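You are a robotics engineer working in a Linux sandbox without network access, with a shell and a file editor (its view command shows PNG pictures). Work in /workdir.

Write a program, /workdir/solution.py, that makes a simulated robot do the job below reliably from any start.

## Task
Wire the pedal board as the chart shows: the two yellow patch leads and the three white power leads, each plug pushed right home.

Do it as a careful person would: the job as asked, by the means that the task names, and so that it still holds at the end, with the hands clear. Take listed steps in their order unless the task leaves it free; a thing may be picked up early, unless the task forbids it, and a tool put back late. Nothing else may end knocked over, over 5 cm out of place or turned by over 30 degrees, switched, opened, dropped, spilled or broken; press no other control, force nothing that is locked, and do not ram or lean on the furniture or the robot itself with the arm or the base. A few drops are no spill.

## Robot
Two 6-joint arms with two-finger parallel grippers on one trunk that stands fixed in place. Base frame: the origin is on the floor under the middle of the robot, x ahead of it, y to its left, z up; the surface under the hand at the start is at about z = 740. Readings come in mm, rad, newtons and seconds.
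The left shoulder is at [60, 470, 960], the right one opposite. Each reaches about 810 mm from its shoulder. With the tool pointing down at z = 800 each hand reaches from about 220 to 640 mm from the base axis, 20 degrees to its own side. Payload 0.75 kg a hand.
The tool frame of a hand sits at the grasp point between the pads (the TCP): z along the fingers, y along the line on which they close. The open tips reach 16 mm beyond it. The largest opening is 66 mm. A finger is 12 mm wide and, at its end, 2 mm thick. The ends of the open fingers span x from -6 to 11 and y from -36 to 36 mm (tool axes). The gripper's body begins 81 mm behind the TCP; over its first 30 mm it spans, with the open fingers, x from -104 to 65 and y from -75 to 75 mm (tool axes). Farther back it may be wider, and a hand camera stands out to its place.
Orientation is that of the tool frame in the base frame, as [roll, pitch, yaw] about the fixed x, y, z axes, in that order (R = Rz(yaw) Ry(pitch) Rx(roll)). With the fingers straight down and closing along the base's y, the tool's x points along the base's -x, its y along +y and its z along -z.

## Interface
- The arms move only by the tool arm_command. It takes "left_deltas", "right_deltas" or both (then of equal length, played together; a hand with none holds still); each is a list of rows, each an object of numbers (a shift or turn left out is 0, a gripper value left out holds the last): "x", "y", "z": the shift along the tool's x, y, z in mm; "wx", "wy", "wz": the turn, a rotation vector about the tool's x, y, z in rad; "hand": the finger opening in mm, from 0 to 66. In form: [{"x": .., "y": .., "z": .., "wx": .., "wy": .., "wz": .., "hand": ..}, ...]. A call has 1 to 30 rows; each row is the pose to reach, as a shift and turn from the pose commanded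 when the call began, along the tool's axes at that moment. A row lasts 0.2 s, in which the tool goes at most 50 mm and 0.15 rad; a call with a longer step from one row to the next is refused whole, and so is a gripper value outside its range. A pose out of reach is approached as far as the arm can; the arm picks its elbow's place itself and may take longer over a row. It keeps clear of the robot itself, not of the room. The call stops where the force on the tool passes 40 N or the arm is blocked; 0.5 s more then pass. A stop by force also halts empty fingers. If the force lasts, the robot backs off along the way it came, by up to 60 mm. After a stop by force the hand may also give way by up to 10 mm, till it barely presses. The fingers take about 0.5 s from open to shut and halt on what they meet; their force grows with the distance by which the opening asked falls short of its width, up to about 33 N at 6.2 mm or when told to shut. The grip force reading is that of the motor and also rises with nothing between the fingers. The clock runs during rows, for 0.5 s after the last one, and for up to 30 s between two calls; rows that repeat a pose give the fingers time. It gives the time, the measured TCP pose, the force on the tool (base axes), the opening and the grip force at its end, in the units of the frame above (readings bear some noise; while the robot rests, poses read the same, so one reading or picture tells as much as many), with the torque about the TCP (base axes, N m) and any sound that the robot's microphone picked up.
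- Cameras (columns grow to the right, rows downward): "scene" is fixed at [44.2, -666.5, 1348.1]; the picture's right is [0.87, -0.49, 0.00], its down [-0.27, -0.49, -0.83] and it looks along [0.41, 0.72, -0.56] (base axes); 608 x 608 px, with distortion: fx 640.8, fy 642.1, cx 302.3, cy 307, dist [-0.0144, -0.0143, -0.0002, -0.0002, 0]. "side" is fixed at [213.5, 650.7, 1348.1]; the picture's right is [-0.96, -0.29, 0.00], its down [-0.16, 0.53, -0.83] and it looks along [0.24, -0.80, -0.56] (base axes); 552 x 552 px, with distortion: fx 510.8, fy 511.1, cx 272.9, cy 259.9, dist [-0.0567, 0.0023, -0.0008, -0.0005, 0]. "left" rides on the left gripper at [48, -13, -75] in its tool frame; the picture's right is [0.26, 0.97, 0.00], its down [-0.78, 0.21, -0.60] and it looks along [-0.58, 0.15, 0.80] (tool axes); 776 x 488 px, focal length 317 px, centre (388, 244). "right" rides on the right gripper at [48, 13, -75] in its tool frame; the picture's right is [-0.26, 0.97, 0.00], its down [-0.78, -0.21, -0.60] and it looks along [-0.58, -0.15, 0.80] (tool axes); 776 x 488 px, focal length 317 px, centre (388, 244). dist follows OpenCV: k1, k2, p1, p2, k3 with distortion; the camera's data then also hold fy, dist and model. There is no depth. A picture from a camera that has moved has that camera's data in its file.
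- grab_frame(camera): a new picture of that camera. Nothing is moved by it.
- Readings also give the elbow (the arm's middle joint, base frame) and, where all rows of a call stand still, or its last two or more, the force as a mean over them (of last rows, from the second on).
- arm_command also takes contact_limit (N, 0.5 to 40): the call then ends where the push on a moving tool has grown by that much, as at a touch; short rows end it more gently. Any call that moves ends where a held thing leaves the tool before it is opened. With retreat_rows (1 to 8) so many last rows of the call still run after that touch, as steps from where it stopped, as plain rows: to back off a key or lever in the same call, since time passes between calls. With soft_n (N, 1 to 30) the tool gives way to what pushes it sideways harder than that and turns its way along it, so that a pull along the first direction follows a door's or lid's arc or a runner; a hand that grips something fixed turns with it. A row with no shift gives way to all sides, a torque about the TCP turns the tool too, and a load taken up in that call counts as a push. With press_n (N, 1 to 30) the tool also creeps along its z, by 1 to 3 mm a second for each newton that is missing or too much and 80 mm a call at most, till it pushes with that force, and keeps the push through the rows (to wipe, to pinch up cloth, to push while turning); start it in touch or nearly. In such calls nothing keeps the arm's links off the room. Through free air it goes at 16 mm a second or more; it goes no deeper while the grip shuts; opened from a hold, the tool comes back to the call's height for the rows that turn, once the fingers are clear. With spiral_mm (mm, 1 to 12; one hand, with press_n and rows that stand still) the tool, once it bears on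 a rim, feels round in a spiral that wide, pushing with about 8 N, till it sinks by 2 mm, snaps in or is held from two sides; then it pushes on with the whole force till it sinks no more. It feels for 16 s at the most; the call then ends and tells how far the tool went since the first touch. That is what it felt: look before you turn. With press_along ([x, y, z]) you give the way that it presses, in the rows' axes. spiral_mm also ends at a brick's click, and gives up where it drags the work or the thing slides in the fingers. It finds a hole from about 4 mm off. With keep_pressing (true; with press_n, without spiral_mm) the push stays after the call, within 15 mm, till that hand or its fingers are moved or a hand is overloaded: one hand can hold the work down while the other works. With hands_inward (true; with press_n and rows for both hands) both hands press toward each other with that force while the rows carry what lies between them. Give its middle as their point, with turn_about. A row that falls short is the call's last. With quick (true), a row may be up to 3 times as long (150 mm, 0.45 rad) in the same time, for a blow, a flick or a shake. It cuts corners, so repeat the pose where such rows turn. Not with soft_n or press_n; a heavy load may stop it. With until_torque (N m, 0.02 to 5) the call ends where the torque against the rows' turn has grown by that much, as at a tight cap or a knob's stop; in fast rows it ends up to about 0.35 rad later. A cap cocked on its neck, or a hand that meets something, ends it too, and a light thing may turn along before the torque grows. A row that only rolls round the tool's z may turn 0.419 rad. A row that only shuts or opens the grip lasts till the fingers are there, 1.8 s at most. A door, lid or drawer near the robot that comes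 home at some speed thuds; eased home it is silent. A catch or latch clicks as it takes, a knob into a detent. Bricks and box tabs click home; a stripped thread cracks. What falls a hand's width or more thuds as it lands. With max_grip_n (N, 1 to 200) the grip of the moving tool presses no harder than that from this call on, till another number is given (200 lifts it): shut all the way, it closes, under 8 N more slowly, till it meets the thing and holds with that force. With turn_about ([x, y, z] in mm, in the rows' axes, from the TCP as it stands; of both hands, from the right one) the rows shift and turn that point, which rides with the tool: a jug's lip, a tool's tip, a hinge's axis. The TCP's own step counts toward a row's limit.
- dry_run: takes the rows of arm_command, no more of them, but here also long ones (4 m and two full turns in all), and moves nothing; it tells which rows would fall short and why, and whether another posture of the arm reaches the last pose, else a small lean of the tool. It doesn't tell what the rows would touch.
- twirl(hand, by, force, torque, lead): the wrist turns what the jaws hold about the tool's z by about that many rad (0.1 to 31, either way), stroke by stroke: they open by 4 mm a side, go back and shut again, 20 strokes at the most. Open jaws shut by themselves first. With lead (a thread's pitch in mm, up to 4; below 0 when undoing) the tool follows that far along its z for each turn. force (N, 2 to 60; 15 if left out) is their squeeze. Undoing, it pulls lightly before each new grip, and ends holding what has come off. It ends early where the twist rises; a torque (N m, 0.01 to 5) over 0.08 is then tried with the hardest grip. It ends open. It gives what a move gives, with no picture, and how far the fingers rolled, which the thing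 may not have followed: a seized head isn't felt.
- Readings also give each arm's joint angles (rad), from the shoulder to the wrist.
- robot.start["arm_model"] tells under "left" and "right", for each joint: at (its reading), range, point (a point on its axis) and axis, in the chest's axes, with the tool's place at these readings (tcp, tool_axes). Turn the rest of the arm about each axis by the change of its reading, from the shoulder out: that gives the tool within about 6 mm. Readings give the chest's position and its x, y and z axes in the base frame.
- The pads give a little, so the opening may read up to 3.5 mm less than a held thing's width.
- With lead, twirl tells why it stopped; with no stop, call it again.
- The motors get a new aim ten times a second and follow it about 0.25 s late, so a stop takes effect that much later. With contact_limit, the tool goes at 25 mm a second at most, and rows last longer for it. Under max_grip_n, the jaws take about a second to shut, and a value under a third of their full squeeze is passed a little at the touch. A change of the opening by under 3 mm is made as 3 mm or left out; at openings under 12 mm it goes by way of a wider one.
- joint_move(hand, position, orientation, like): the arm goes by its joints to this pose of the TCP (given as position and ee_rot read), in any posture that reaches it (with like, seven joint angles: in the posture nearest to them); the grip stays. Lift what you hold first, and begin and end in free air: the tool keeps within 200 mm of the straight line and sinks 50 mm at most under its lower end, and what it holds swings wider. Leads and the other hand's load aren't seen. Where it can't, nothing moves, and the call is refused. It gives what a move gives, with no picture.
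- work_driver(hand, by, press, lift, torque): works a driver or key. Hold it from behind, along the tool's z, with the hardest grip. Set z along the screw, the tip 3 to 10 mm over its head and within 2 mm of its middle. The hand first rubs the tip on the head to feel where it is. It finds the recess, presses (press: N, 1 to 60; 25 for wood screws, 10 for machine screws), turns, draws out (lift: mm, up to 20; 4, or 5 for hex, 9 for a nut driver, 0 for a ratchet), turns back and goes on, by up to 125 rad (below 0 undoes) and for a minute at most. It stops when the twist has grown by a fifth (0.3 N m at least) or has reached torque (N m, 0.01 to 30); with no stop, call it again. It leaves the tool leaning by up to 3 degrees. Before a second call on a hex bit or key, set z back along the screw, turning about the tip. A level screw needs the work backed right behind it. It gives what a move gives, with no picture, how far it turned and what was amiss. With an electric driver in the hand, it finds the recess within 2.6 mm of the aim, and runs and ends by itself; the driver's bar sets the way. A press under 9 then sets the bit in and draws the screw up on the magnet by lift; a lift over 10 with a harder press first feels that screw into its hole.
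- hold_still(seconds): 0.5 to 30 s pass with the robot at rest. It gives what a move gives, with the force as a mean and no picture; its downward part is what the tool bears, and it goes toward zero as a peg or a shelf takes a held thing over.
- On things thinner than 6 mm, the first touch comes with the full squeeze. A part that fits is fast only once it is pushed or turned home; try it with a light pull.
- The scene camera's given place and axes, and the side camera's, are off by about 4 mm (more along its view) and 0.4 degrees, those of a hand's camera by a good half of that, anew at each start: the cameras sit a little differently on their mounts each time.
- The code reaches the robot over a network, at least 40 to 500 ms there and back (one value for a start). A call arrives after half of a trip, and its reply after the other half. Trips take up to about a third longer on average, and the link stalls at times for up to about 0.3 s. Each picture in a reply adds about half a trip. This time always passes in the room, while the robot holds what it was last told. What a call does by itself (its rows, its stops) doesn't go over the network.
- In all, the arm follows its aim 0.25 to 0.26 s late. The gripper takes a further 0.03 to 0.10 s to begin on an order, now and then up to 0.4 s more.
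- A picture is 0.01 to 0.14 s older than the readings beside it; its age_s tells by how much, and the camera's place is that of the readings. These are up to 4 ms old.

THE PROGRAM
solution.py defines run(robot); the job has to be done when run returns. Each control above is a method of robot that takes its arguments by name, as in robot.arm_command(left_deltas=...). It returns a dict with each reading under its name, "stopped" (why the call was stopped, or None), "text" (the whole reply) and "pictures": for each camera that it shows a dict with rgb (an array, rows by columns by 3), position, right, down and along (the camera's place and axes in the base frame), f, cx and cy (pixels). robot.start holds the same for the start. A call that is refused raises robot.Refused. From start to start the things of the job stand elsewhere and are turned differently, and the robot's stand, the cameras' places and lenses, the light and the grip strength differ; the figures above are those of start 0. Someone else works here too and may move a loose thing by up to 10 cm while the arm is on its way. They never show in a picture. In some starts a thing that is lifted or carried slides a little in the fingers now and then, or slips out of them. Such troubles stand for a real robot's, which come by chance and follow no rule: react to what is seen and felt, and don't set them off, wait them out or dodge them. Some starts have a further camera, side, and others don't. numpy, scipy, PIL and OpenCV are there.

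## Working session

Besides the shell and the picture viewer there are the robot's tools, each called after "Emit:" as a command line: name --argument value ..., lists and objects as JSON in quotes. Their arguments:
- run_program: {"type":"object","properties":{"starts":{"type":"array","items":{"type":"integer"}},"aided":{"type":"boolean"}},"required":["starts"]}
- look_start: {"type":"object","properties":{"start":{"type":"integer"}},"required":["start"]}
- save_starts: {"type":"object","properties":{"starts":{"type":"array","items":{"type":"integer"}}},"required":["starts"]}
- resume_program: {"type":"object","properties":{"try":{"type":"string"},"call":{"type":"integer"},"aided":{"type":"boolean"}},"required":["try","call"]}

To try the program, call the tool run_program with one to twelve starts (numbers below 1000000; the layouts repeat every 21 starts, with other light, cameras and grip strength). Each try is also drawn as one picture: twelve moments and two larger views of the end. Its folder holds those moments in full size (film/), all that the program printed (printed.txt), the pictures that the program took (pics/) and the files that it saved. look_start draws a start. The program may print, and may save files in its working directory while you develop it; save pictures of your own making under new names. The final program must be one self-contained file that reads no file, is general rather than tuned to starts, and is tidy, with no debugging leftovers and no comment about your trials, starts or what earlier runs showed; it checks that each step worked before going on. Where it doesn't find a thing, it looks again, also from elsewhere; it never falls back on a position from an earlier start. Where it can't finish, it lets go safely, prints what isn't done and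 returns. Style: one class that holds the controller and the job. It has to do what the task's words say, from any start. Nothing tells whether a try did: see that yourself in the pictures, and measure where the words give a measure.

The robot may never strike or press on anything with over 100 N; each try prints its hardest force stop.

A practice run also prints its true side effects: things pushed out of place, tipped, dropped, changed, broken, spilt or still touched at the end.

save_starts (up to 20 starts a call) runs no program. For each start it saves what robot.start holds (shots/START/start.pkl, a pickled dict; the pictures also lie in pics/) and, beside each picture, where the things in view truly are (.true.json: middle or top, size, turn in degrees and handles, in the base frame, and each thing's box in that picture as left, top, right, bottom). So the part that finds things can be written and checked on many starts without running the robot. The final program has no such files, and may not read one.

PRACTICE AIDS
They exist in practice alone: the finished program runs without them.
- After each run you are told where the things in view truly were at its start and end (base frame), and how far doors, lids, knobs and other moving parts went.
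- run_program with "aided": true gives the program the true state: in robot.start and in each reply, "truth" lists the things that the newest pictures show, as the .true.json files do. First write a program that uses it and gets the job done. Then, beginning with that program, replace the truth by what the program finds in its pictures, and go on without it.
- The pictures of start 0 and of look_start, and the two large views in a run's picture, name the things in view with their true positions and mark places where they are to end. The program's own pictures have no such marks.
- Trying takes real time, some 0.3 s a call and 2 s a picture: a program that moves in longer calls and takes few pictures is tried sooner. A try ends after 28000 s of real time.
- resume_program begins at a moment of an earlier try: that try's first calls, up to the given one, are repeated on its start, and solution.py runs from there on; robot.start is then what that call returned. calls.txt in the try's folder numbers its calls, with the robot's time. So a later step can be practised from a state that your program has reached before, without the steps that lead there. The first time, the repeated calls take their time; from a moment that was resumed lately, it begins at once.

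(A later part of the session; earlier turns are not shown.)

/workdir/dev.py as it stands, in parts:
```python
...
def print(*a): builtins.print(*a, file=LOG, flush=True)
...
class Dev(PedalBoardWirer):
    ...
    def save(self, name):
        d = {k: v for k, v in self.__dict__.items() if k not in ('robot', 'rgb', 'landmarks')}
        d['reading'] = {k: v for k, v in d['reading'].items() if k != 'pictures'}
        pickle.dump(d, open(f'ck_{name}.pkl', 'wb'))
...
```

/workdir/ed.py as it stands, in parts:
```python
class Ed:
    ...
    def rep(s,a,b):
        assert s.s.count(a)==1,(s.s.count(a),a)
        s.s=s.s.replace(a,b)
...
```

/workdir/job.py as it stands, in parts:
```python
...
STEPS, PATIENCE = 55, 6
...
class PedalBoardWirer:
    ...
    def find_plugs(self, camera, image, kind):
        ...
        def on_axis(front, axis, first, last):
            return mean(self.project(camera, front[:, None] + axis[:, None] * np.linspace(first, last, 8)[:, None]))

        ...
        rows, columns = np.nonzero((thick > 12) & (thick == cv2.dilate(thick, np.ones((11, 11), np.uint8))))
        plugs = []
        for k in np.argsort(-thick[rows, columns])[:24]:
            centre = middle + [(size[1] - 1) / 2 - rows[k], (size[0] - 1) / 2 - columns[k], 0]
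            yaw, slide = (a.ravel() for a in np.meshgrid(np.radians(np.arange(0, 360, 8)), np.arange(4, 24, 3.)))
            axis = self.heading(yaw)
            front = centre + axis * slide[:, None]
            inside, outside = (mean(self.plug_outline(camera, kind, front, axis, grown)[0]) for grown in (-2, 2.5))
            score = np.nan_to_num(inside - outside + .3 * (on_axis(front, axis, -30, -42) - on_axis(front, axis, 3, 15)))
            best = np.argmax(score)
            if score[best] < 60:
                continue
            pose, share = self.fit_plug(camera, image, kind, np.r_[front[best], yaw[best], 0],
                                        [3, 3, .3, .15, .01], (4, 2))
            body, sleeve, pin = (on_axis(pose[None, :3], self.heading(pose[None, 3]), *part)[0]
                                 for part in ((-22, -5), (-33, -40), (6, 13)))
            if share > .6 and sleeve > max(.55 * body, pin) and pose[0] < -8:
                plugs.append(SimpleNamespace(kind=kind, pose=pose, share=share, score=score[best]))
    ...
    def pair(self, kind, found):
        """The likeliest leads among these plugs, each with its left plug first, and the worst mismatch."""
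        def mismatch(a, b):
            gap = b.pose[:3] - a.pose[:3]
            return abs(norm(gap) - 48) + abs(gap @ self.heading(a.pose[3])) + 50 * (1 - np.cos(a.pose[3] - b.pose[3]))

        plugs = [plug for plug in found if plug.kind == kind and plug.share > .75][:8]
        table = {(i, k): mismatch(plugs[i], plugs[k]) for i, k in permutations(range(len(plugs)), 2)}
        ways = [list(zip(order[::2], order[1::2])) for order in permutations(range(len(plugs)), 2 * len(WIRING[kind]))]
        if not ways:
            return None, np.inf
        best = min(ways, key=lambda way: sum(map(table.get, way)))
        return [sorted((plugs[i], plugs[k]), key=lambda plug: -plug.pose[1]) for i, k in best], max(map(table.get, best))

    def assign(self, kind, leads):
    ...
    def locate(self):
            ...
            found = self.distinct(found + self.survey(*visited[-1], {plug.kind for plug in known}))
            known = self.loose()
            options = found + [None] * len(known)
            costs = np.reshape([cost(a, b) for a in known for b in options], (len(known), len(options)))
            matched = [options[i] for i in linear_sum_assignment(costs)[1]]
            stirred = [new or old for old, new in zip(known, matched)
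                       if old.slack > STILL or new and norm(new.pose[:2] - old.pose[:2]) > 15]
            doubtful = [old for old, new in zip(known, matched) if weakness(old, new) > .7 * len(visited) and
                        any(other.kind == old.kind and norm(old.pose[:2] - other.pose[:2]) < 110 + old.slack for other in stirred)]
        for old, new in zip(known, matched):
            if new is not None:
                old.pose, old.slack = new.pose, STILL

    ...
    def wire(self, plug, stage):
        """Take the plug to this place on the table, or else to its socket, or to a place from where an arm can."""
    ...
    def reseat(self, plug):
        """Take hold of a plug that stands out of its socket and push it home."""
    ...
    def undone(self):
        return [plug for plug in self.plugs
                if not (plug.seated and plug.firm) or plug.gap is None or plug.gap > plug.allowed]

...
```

```bash
cd /workdir && sed -n 1000,1290p job.py
```

```text
                if plug.gap is None:
                    self.survey(x, plug.pose[1] + aside, [])

    # ---------------------------------------------------------------- handling a plug

    def held(self, hand):
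        return self.tool(hand) @ self.arms[hand].hold

    def check_grip(self, hand, kind):
        if abs(self.reading[hand + '_grip_width'] - (2 * RADIUS[kind] - 1.7)) > 1.2:
            raise Setback('the fingers do not hold the plug alone')

    def see_hold(self, hand, kind, rgb):
        """Measure how the plug sits between the fingers."""
        arm = self.arms[hand]
        self.check_grip(hand, kind)
        upright = self.posed([0, 0, 0], arm.tilt)
        plug = upright @ arm.hold
        guess = np.array([plug[0, 3], 0, plug[2, 3], 0, np.arcsin(plug[2, 0])])
        pose, share = self.fit_plug(upright @ self.mount(hand), self.plug_colour(rgb, kind), kind, guess,
                                    [3, .3, 3, .006, .1], (12, 8, 4, 2))
        slid = self.plug_middle(pose) + 13 * EX + self.grasp_pose(kind, np.zeros(5), arm.tilt)[:3, 3]
        if share < .35 or abs(pose[4]) > .3 or abs(slid[0]) > 8 or slid[2] < -3.5:
            raise Setback('the plug sits badly in the fingers')
        arm.hold = inv(upright) @ self.plug_frame(pose)

    def pinch(self, hand, plug, tilt, roll=0., ahead=0., leeway=7.):
        """Close the fingers round a plug that lies on the table or sits in its socket; gives their height on it.

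        They come down from straight above or, to reach under a seated plug, along their own length."""
        kind, arm, level = plug.kind, self.arms[hand], TABLE + RADIUS[plug.kind]
        arm.tilt, arm.roll = tilt, roll
        beside = any(abs(other.pose[1] - plug.pose[1]) < 35 for other in self.plugs if other.seated)
        slant = np.tan(tilt) if beside and not plug.seated and plug.pose[0] > -60 else 0
        self.travel(hand, self.grasp_pose(kind, plug.pose, tilt, 55, roll, -55 * slant), 70, 2 * RADIUS[kind] + 8)
        for up in (20, 6):
            rgb = self.look(hand)
            pose, share = self.fit_plug(self.camera(hand), self.plug_colour(rgb, kind), kind, plug.pose,
                                        [3, 3, 1.5, .1, .05], (12, 12, 6, 3, 2))
            if share < SEEN:
                raise Setback('the plug is not where it was')
            plug.pose = pose if self.plug_middle(pose)[2] > level + 2.5 else np.r_[pose[:2], level, pose[3], 0]
            strains = [min(50, self.strain(hand, self.grasp_pose(kind, plug.pose, other, 0, roll))) for other in TILTS]
            arm.tilt = TILTS[np.argmin(strains + 20 * abs(TILTS - tilt))]
            self.go(hand, self.grasp_pose(kind, plug.pose, arm.tilt, up, roll, ahead - up * slant), stride=12)
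        up = -.5 if plug.pose[2] == level else -2.5
        if self.settle(hand, self.grasp_pose(kind, plug.pose, arm.tilt, up, roll, ahead), [2.5, 2, 1.5], 3)[2] > leeway:
            raise Setback('something is in the way of the fingers')
        if not self.grip(hand, 0, 3):
            raise Setback('the fingers caught on something')
        return up

    def pick(self, hand, plug, tilt, roll=0.):
        """Take hold of a plug by its body, noting a place on the table where it could be put back."""
        arm, kind = self.arms[hand], plug.kind
        up = self.pinch(hand, plug, tilt, roll, leeway=7 if plug.seated or plug.turns > 2 else 3.5)
        self.check_grip(hand, kind)
        arm.plug, arm.hold = plug, inv(self.grasp_pose(kind, np.zeros(5), arm.tilt, up))
        arm.source = np.r_[min(plug.pose[0], -TIP[kind] - 30), plug.pose[1], TABLE + RADIUS[kind], plug.pose[3], 0]

    def slide_out(self, plug, points):
        """Draw a plug along the table, out from under or beside the leads that lie at these points."""
        ahead, pose = self.way_out(plug, points)
        hand, tilt = self.cheapest(self.grasp_costs(plug.kind, plug.pose) + self.grasp_costs(plug.kind, pose) + TILTS)
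        self.stir(plug, pose)
        self.pinch(hand, plug, tilt, ahead=ahead)
        if self.reading[hand + '_grip_width'] > 2 * RADIUS[plug.kind]:
            raise Setback('the fingers do not hold the plug alone')
        self.go(hand, shifted(self.tool(hand), *(pose - plug.pose)[:2], 1), stride=8)
        plug.pose = pose
        self.release(hand)

    def draw_back(self, hand, way, up=0.):
        """Pull the held plug back along its own length."""
        self.go(hand, shifted(self.tool(hand), *(up * EZ - way * self.held(hand)[:3, 0])), stride=12)

    def lay(self, hand, plug, pose):
        """Put the held plug down on the table."""
        arm = self.arms[hand]
        goal, arm.roll = self.grasp_pose(plug.kind, pose, arm.tilt, 1.5), 0.
        level = min(45, goal[2, 3] + norm(goal[:2, 3] - self.tool(hand)[:2, 3]))
        self.travel(hand, shifted(goal, z=10), level, stride=20)
        self.go(hand, goal, stride=6)
        plug.pose = pose
        self.release(hand)

    def release(self, hand):
        arm = self.arms[hand]
        arm.plug = arm.hold = None
        self.grip(hand, min(66, max(20, self.reading[hand + '_grip_width'] + 9)))
        here = self.tool(hand)
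        self.go(hand, shifted(here, *rot(arm.roll * EX)[:, 2] * max(0, 60 - here[2, 3])), stride=20)

    def push(self, hand, plug, force):
        """Push along the plug, harder whenever it stops, until it snaps home; False if it does not enter.

        A long pin wedges if the hand drifts, so while it slides in it is kept on the line where it entered."""
        kind, self.snapped, here = plug.kind, False, self.held(hand)
        mouth, gap = None, -here[0, 3]
        for _ in range(26):
            before, sliding = gap, 13 < gap < TIP[kind] - 6
            if mouth is None or not sliding:
                mouth = here[:3, 3] + gap * here[:3, 0]
                mouth[0] = 0
            self.press(hand, mouth, force, 3. if sliding else 1.5 * (gap < TIP[kind] - 3))
            here = self.held(hand)
            gap = -here[0, 3]
            if self.snapped:
                self.press(hand, mouth, min(force, 18), 1.)
            if self.snapped or gap < -2.5 or force >= PROBE[kind] and gap > TIP[kind] - 3:
                break
            if before - gap < (2 if force < 25 else .7) or force < 10:
                force += 3
                if force > (16 if gap > 14 else 31 if TIP[kind] - 6 > gap > 1 else 22):
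                    break
        self.press(hand, mouth, 0)
        return self.snapped or gap < TIP[kind] - 3

    def make_fast(self, hand, plug):
        """Unless it has snapped in, see how the held plug sits and push again; False if it is not well inside."""
        gap = 0
        for _ in range(3):
            if self.snapped:
                return True
            self.doubt_board(1.5)
            self.see_hold(hand, plug.kind, self.look(hand))
            gap = FLUSH[plug.kind] - self.held(hand)[0, 3]
            if gap > TIP[plug.kind] - 3 or not self.push(hand, plug, 13):
                return False
            if gap < 1.5:
                break
        return self.snapped or gap < TIP[plug.kind] / 2

    def tip_at(self, hand, x, y=0., z=0.):
        """Tool pose that brings the tip of the held plug to this place before its socket."""
        arm = self.arms[hand]
        return frame(rot(arm.roll * EX), [x - TIP[arm.plug.kind], SOCKETS[arm.plug.socket] + y, z]) @ inv(arm.hold)

    def approach(self, hand, plug):
        """Carry the held plug before its socket and check on it and on the board, if need be from higher up."""
        arm = self.arms[hand]
        arm.roll = self.best_roll(hand, plug, arm.tilt)
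        for height, expected in ((30, 3), (75, 5)):
            self.travel(hand, self.tip_at(hand, -15, 0, height), 45, stride=20)
            self.see_hold(hand, plug.kind, self.look(hand, expected))
            if arm.fixed or arm.matches > 1:
                break

    def insert(self, hand, plug):
        """Aim the held plug at its socket and push it home."""
        for y, z in AIMS:
            self.go(hand, self.tip_at(hand, -12, y, z), self.tip_at(hand, -9, y, z), stride=10)
            self.see_hold(hand, plug.kind, self.look(hand))
            self.go(hand, self.tip_at(hand, -5, y, z), stride=5, insist=True)
            if norm(self.settle(hand, self.tip_at(hand, -2, y, z), [3, 1.5, 1.5], 5)[1:]) > 4:
                raise Setback('the plug is held back')
            self.go(hand, self.tip_at(hand, .5, y, z), stride=5)
            if self.push(hand, plug, 4) and self.make_fast(hand, plug):
                return
            self.draw_back(hand, self.held(hand)[0, 3] + TIP[plug.kind] + 5)
        raise Setback('the plug does not go into its socket')

    def best_roll(self, hand, plug, tilt):
        return ROLLS[self.seat_costs(hand, plug.kind, plug.socket, tilt).argmin()]

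    def leave_seated(self, hand, plug, firm):
        plug.seated, plug.firm, plug.pose, plug.slack = True, firm, self.home(plug), STILL
        plug.gap = 0. if self.snapped else None
        self.release(hand)

    def stir(self, plug, target):
        """Note which loose plugs may move as this one is taken to the target."""
        swept = np.vstack([self.course(plug.kind, plug.pose + (target - plug.pose) * [t, t, 0, 0, 0], plug.partner.pose)
                           for t in (0, .5, 1)])
        for other in self.loose():
            if cdist(swept, self.course(other.kind, other.pose, other.partner.pose)).min() < 25:
                other.slack = max(other.slack, 15)
        plug.slack, plug.partner.slack = 30, 50

    def wire(self, plug, stage):
        """Take the plug to this place on the table, or else to its socket, or to a place from where an arm can."""
        if plug.slack > STILL:
            raise Setback('the plug is not to be seen')
        points = self.clutter(plug)
        if plug.turns % 3 and self.in_the_way(plug.kind, points, 0) > 7:
            return self.slide_out(plug, points)
        grasps, sockets = self.grasp_costs(plug.kind, plug.pose), self.socket_costs(plug.kind, plug.socket)
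        costs = grasps + (sockets if stage is None else self.grasp_costs(plug.kind, stage) + CARRYING)
        if stage is None and costs.min() > sockets.min() + RELAY:
            spot, carry = self.staging(plug, grasps, sockets)
            if spot is not None:
                stage, costs = spot, carry
        hand, tilt = self.cheapest(costs)
        self.stir(plug, self.home(plug) if stage is None else stage)
        self.pick(hand, plug, tilt)
        self.draw_back(hand, TIP[plug.kind] + 3, 5)
        if stage is not None:
            return self.lay(hand, plug, stage)
        if not plug.partner.seated:
            plug.partner.pose = self.trailed(plug.partner, plug.partner.pose, plug.pose)
        self.approach(hand, plug)
        self.insert(hand, plug)
        self.leave_seated(hand, plug, self.snapped)

    def reseat(self, plug):
        """Take hold of a plug that stands out of its socket and push it home."""
        hand, tilt = self.cheapest(self.socket_costs(plug.kind, plug.socket))
        plug.pose = self.home(plug) - [plug.gap or 0, 0, 0, 0, 0]
        try:
            self.pick(hand, plug, tilt, self.best_roll(hand, plug, tilt))
        except Setback:
            if plug.gap is None:
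                self.lose(plug, self.home(plug))
            plug.gap = None
            raise
        plug.seated = self.snapped = False
        if not self.make_fast(hand, plug):
            self.draw_back(hand, self.held(hand)[0, 3] + TIP[plug.kind] + 5)
            self.insert(hand, plug)
        plug.allowed = 1.5
        self.leave_seated(hand, plug, True)

    @staticmethod
    def lose(plug, place):
        """Note that a plug was last seen at this place and has to be looked for."""
        plug.seated, plug.firm, plug.slack = False, False, LOST
        plug.pose = np.r_[min(-50, place[0]), place[1], TABLE + RADIUS[plug.kind], 0, 0]

    def put_down(self, hand):
        """Put the held plug back, or every other time on a free place, unless it is gone or well inside its socket."""
        arm = self.arms[hand]
        plug, arm.plug, place = arm.plug, None, self.held(hand)[:3, 3]
        self.lose(plug, place)
        if self.reading[hand + '_grip_width'] > 5 and norm(place - self.home(plug)[:3]) > .55 * TIP[plug.kind]:
            self.draw_back(hand, max(0, place[0] + TIP[plug.kind] + 25))
            grasps = np.full((len(HANDS), len(TILTS)), np.inf)
            grasps[HANDS.index(hand), TILTS == arm.tilt] = 0
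            spot = None if plug.turns % 2 else self.staging(plug, grasps, self.socket_costs(plug.kind, plug.socket))[0]
            self.lay(hand, plug, arm.source if spot is None else spot)

    def recover(self):
        """Put down whatever is held and lift the hands."""
        for hand, arm in self.arms.items():
            if arm.plug is not None:
                self.put_down(hand)
            if arm.hold is not None or self.tool(hand)[2, 3] < 45:
                self.release(hand)
            for _ in range(2):
                if not arm.anchored:
                    self.anchor(hand)

    def undone(self):
        return [plug for plug in self.plugs
                if not (plug.seated and plug.firm) or plug.gap is None or plug.gap > plug.allowed]

    def advance(self):
        """Do the next step of the job; False when nothing is left to do."""
        self.recover()
        if not self.plugs:
            self.prepare()
            self.find_leads()
        self.locate()
        self.inspect()
        if not self.undone():
            return False
        out = [plug for plug in self.undone() if plug.seated and (plug.turns < 4 or not self.loose())]
        plug, stage = (min(out, key=lambda plug: plug.turns), None) if out else self.next_move()
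        plug.turns += 1
        self.reseat(plug) if plug.seated else self.wire(plug, stage)
        return True

    def attempt(self, step, *arguments):
        """Carry out a step; None if it met with a setback."""
        try:
            return step(*arguments)
        except (Setback, self.robot.Refused) as why:
            print('Setback:', why)
            return None

    def run(self):
        for _ in range(STEPS):
            if self.attempt(self.advance) is False:
                break
        for _ in range(2):
            self.attempt(self.recover)
            for hand in sorted(HANDS, key=lambda hand: SIDE[hand] * self.read_pose(hand)[1, 3]):
                self.attempt(self.park, hand, 170, 1030)
        if not self.plugs:
            print('Not done: the board or its leads were not found.')
        for plug in self.undone():
            print(f'Not done: the {plug.kind} plug of {plug.socket} is not known to be home.')
```

```bash
cd /workdir && awk 'length > 120 {print FILENAME": "FNR": "length}' job.py; cat ed.py; python3 -m pyflakes job.py 2>&1 | head
```

```text
job.py: 580: 121
job.py: 683: 121
job.py: 984: 131
class Ed:
    def __init__(s,f='job.py'): s.f=f; s.s=open(f).read()
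    def rep(s,a,b):
        assert s.s.count(a)==1,(s.s.count(a),a)
        s.s=s.s.replace(a,b)
    def between(s,a,b,new):
        assert s.s.count(a)==1,(s.s.count(a),a)
        i=s.s.index(a); j=s.s.index(b,i+1) if b else len(s.s); s.s=s.s[:i]+new+s.s[j:]
    def save(s): open(s.f,'w').write(s.s)
python3.13: No module named pyflakes
```

```bash
cd /workdir && python3 - <<'E'
from ed import Ed
e=Ed('job.py')
e.rep("""            score = np.nan_to_num(inside - outside + .3 * (on_axis(front, axis, -30, -42) - on_axis(front, axis, 3, 15)))
""","""            rear, ahead = on_axis(front, axis, -30, -42), on_axis(front, axis, 3, 15)
            score = np.nan_to_num(inside - outside + .3 * (rear - ahead))
""")
e.rep("""        return [sorted((plugs[i], plugs[k]), key=lambda plug: -plug.pose[1]) for i, k in best], max(map(table.get, best))
""","""        leads = [sorted((plugs[i], plugs[k]), key=lambda plug: -plug.pose[1]) for i, k in best]
        return leads, max(map(table.get, best))
""")
e.rep("""                        any(other.kind == old.kind and norm(old.pose[:2] - other.pose[:2]) < 110 + old.slack for other in stirred)]
""","""                        any(other.kind == old.kind and norm(old.pose[:2] - other.pose[:2]) < 110 + old.slack
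                            for other in stirred)]
""")
e.rep("""        except (Setback, self.robot.Refused) as why:
""","""        except (Setback, self.robot.Refused, np.linalg.LinAlgError) as why:
""")
e.rep("""        self.reseat(plug) if plug.seated else self.wire(plug, stage)
""","""        if plug.seated:
            self.reseat(plug)
        else:
            self.wire(plug, stage)
""")
e.rep("""    def run(self):
        for _ in range(STEPS):""","""    def run(self):
        \"\"\"Work until every plug has been seen home, then clear the hands and tell what is left undone.\"\"\"
        for _ in range(STEPS):""")
e.save()
E
cp job.py old/job_v10.py
cat job.py > solution.py; cat >> solution.py <<'E'


def run(robot):
    PedalBoardWirer(robot).run()
E
awk 'length > 120 {print FILENAME": "FNR": "length}' solution.py; python3 -c "import solution; print('ok')"; tail -22 solution.py; cat dev.py | head -80
python3 - <<'E'
import ast,re
s=open('/workdir/solution.py').read()
t=ast.parse(s)
names=[n.name for n in ast.walk(t) if isinstance(n,ast.FunctionDef)]
print('unused funcs',[n for n in names if len(re.findall(r'\b'+n+r'\b',s))<2])
consts=[x.id for n in t.body if isinstance(n,ast.Assign) for x in ast.walk(n.targets[0]) if isinstance(x,ast.Name)]
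print('unused consts',[n for n in consts if len(re.findall(r'\b'+n+r'\b',s))<2])
E
```

```text
ok
            return step(*arguments)
        except (Setback, self.robot.Refused, np.linalg.LinAlgError) as why:
            print('Setback:', why)
            return None

    def run(self):
        """Work until every plug has been seen home, then clear the hands and tell what is left undone."""
        for _ in range(STEPS):
            if self.attempt(self.advance) is False:
                break
        for _ in range(2):
            self.attempt(self.recover)
            for hand in sorted(HANDS, key=lambda hand: SIDE[hand] * self.read_pose(hand)[1, 3]):
                self.attempt(self.park, hand, 170, 1030)
        if not self.plugs:
            print('Not done: the board or its leads were not found.')
        for plug in self.undone():
            print(f'Not done: the {plug.kind} plug of {plug.socket} is not known to be home.')


def run(robot):
    PedalBoardWirer(robot).run()


# ======================= development harness =======================
import pickle, time, os, traceback, sys, builtins
np.set_printoptions(linewidth=200, suppress=True, precision=1)
LOG = open('log.txt', 'w')
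def print(*a): builtins.print(*a, file=LOG, flush=True)
f = lambda v, n=1: '[' + ' '.join(f'{x:.{n}f}' for x in v) + ']'
class Proxy:
    def __init__(self, robot):
        self.r = robot; self.start = robot.start; self.Refused = robot.Refused; self.log = []; self.n = 0; self.top = 0
    def __getattr__(self, name):
        def call(**kw):
            out = getattr(self.r, name)(**kw); self.n += 1
            self.log.append((self.n, name, kw if name != 'arm_command' else list(kw), {k: v for k, v in out.items() if k not in ('pictures', 'text')}))
            if out.get('stopped'): print('! STOP', self.n, out['stopped'])
            for l in out.get('text', '').split('\n'):
                if (not l.startswith(('left', 'right', 'chest', 't:', 'taken', 'stop', 'stops')) or 'reach' in l or ' hand' in l) and 'stops so far' not in l and l.strip() != 'heard: snap' and l.strip(): print('! TEXT', self.n, l[:200])
            return out
        return call
class Dev(PedalBoardWirer):
    def look(self, hand, *a, **k):
        before = self.tool(hand); B = PedalBoardWirer.look
        try: self.rgb = B(self, hand, *a, **k)
        finally:
            d = twist(before, self.tool(hand))
            print(f'    look {self.robot.n} {hand} m={self.arms[hand].matches} tcp', f(self.tool(hand)[:3, 3]), 'corr', f(d[:3]), f(d[3:] * 1000, 0), 'board', f(self.state[:3]), round(self.state[3] * 1000, 1))
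            self.robot.log[-1][3]['est'] = dict(hand=hand, camera=self.camera(hand), tool=self.tool(hand), state=self.state.copy(), mount=self.mount(hand), width=self.reading[hand + '_grip_width'], board=self.board(), tilt=self.arms[hand].tilt)
        return self.rgb
    def find_board(self, hand, rgb):
        ok = super().find_board(hand, rgb); print('  find_board', self.robot.n, hand, ok, f(self.state[:3]), round(self.state[3] * 1000, 1)); return ok
    def fit_fingers(self, hand, rgb):
        share = super().fit_fingers(hand, rgb); print('  fingers', hand, round(share, 2), f(self.state[MOUNT[hand]][:3]), f(self.state[MOUNT[hand]][3:] * 1000)); return share
    def fit_plug(self, camera, image, kind, guess, spread, reaches, *a, **k):
        out = super().fit_plug(camera, image, kind, guess, spread, reaches, *a, **k); pose, share = out[:2]
        if reaches[0] > 8:
            uv, n = self.plug_outline(camera, kind, pose[:3], self.heading(pose[3], pose[4]))
            c = np.int32(np.clip(uv.mean(0), [110, 110], [665, 377]))
            I = cv2.resize(self.rgb[c[1] - 110:c[1] + 110, c[0] - 110:c[0] + 110, ::-1], None, fx=2, fy=2, interpolation=cv2.INTER_CUBIC)
            for u in (uv - c + 110.5) * 2 - .5: cv2.circle(I, np.int32(u * 16), 18, (0, 0, 255), -1, cv2.LINE_AA, 4)
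            I = np.ascontiguousarray(I[::-1, ::-1]); cv2.putText(I, f'{self.robot.n} {share:.2f}', (5, 25), 0, .9, (0, 255, 0), 2)
            cv2.imwrite(f'fit{self.robot.n:03d}.jpg', I)
            print('     fit', kind, f(pose[:3]), f(np.degrees(pose[3:])), round(share, 2))
        return out
    def survey(self, *a):
        P = super().survey(*a); print('     seen', *[f'{p.kind[0]}{f([p.pose[0], p.pose[1], np.degrees(p.pose[3])], 0)}{p.share:.2f}/{p.score:.0f}' for p in self.distinct(P)], '| gaps', *[f'{p.kind[0]}{SOCKETS[p.socket]:.0f}:{p.gap:.1f}' for p in self.plugs if p.seated and p.gap is not None]); return P
    def find_leads(self):
        super().find_leads()
        for p in self.plugs: print('  plan', p.kind, f([p.pose[0], p.pose[1], np.degrees(p.pose[3])], 0), p.socket, SOCKETS[p.socket])
    def wire(self, plug, stage):
        self.cur = plug; print(f'WIRE {self.robot.n} {plug.socket} {SOCKETS[plug.socket]} real {time.time() - T0:.0f}' + (' SHIFT' if stage is not None else ''))
        return super().wire(plug, stage)
    def attempt(self, step, *a):
        def inner():
            try: return step(*a)
            except (Setback, self.robot.Refused) as e:
                print('! SETBACK', self.robot.n, [fr.name for fr in traceback.extract_tb(e.__traceback__)][1:][-5:]); raise
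        return super().attempt(inner)
    def next_move(self):
        self.save(str(self.robot.n)); print('  loose', *[f'{p.kind[0]}{f([p.pose[0], p.pose[1], np.degrees(p.pose[3])], 0)}>{SOCKETS[p.socket]:.0f}' + '?' * int(p.slack > STILL) for p in self.loose()])
        out = super().next_move(); t, c = self.forecast([p.pose for p in self.plugs]); i = [p is out[0] for p in self.plugs].index(True); print(f'  forecast {t.min():.2f} now {c[i]:.2f}'); return out
    def inspect(self):
        if not self.loose(): self.save(str(self.robot.n))
        n = self.robot.n; super().inspect()
        if self.robot.n > n: print('INSPECT', self.robot.n, *[f'{p.kind[0]}{SOCKETS[p.socket]:.0f}:{p.gap if p.gap is None else round(p.gap, 1)}' for p in self.plugs])
    def reseat(self, plug):
        self.cur = plug; print(f'RESEAT {self.robot.n} {plug.socket} {plug.gap}')
        return super().reseat(plug)
    def go(self, hand, *goals, **k):
        arm = self.arms[hand]; q0 = arm.q; super().go(hand, *goals, **k)
        self.robot.log[-1][3]['go'] = dict(hand=hand, q0=q0, q=arm.q, command=arm.command, aim=self.inverse(hand, arm.command, arm.q)[0], miss=twist(goals[-1], self.tool(hand)), lag=arm.lag.copy(), tool=self.tool(hand))
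    def pick(self, hand, plug, tilt, *a):
        print(f' PICK {self.robot.n} {hand} tilt {np.degrees(tilt):.0f} at', f([plug.pose[0], plug.pose[1], np.degrees(plug.pose[3])], 0))
        try: super().pick(hand, plug, tilt, *a)
        finally: self.show(hand, f'   picked {self.tool(hand)[2, 3] - self.grasp_pose(plug.kind, plug.pose, self.arms[hand].tilt)[2, 3]:.1f} pitch {np.degrees(plug.pose[4]):.0f} tilt {np.degrees(self.arms[hand].tilt):.0f}')
    def clutter(self, plug):
        pts = super().clutter(plug); n = self.in_the_way(plug.kind, pts, 0); print('  clutter', self.robot.n, n)
        if n:
            hand = self.robot.log[-1][2]['camera']; way = self.heading(plug.pose[3])
            V = self.rectify(self.rgb, self.camera(hand), plug.pose[:3], way, np.cross(EZ, way), (342, 202), 2.)[..., ::-1].copy()
unused funcs ['__init__']
unused consts []
```

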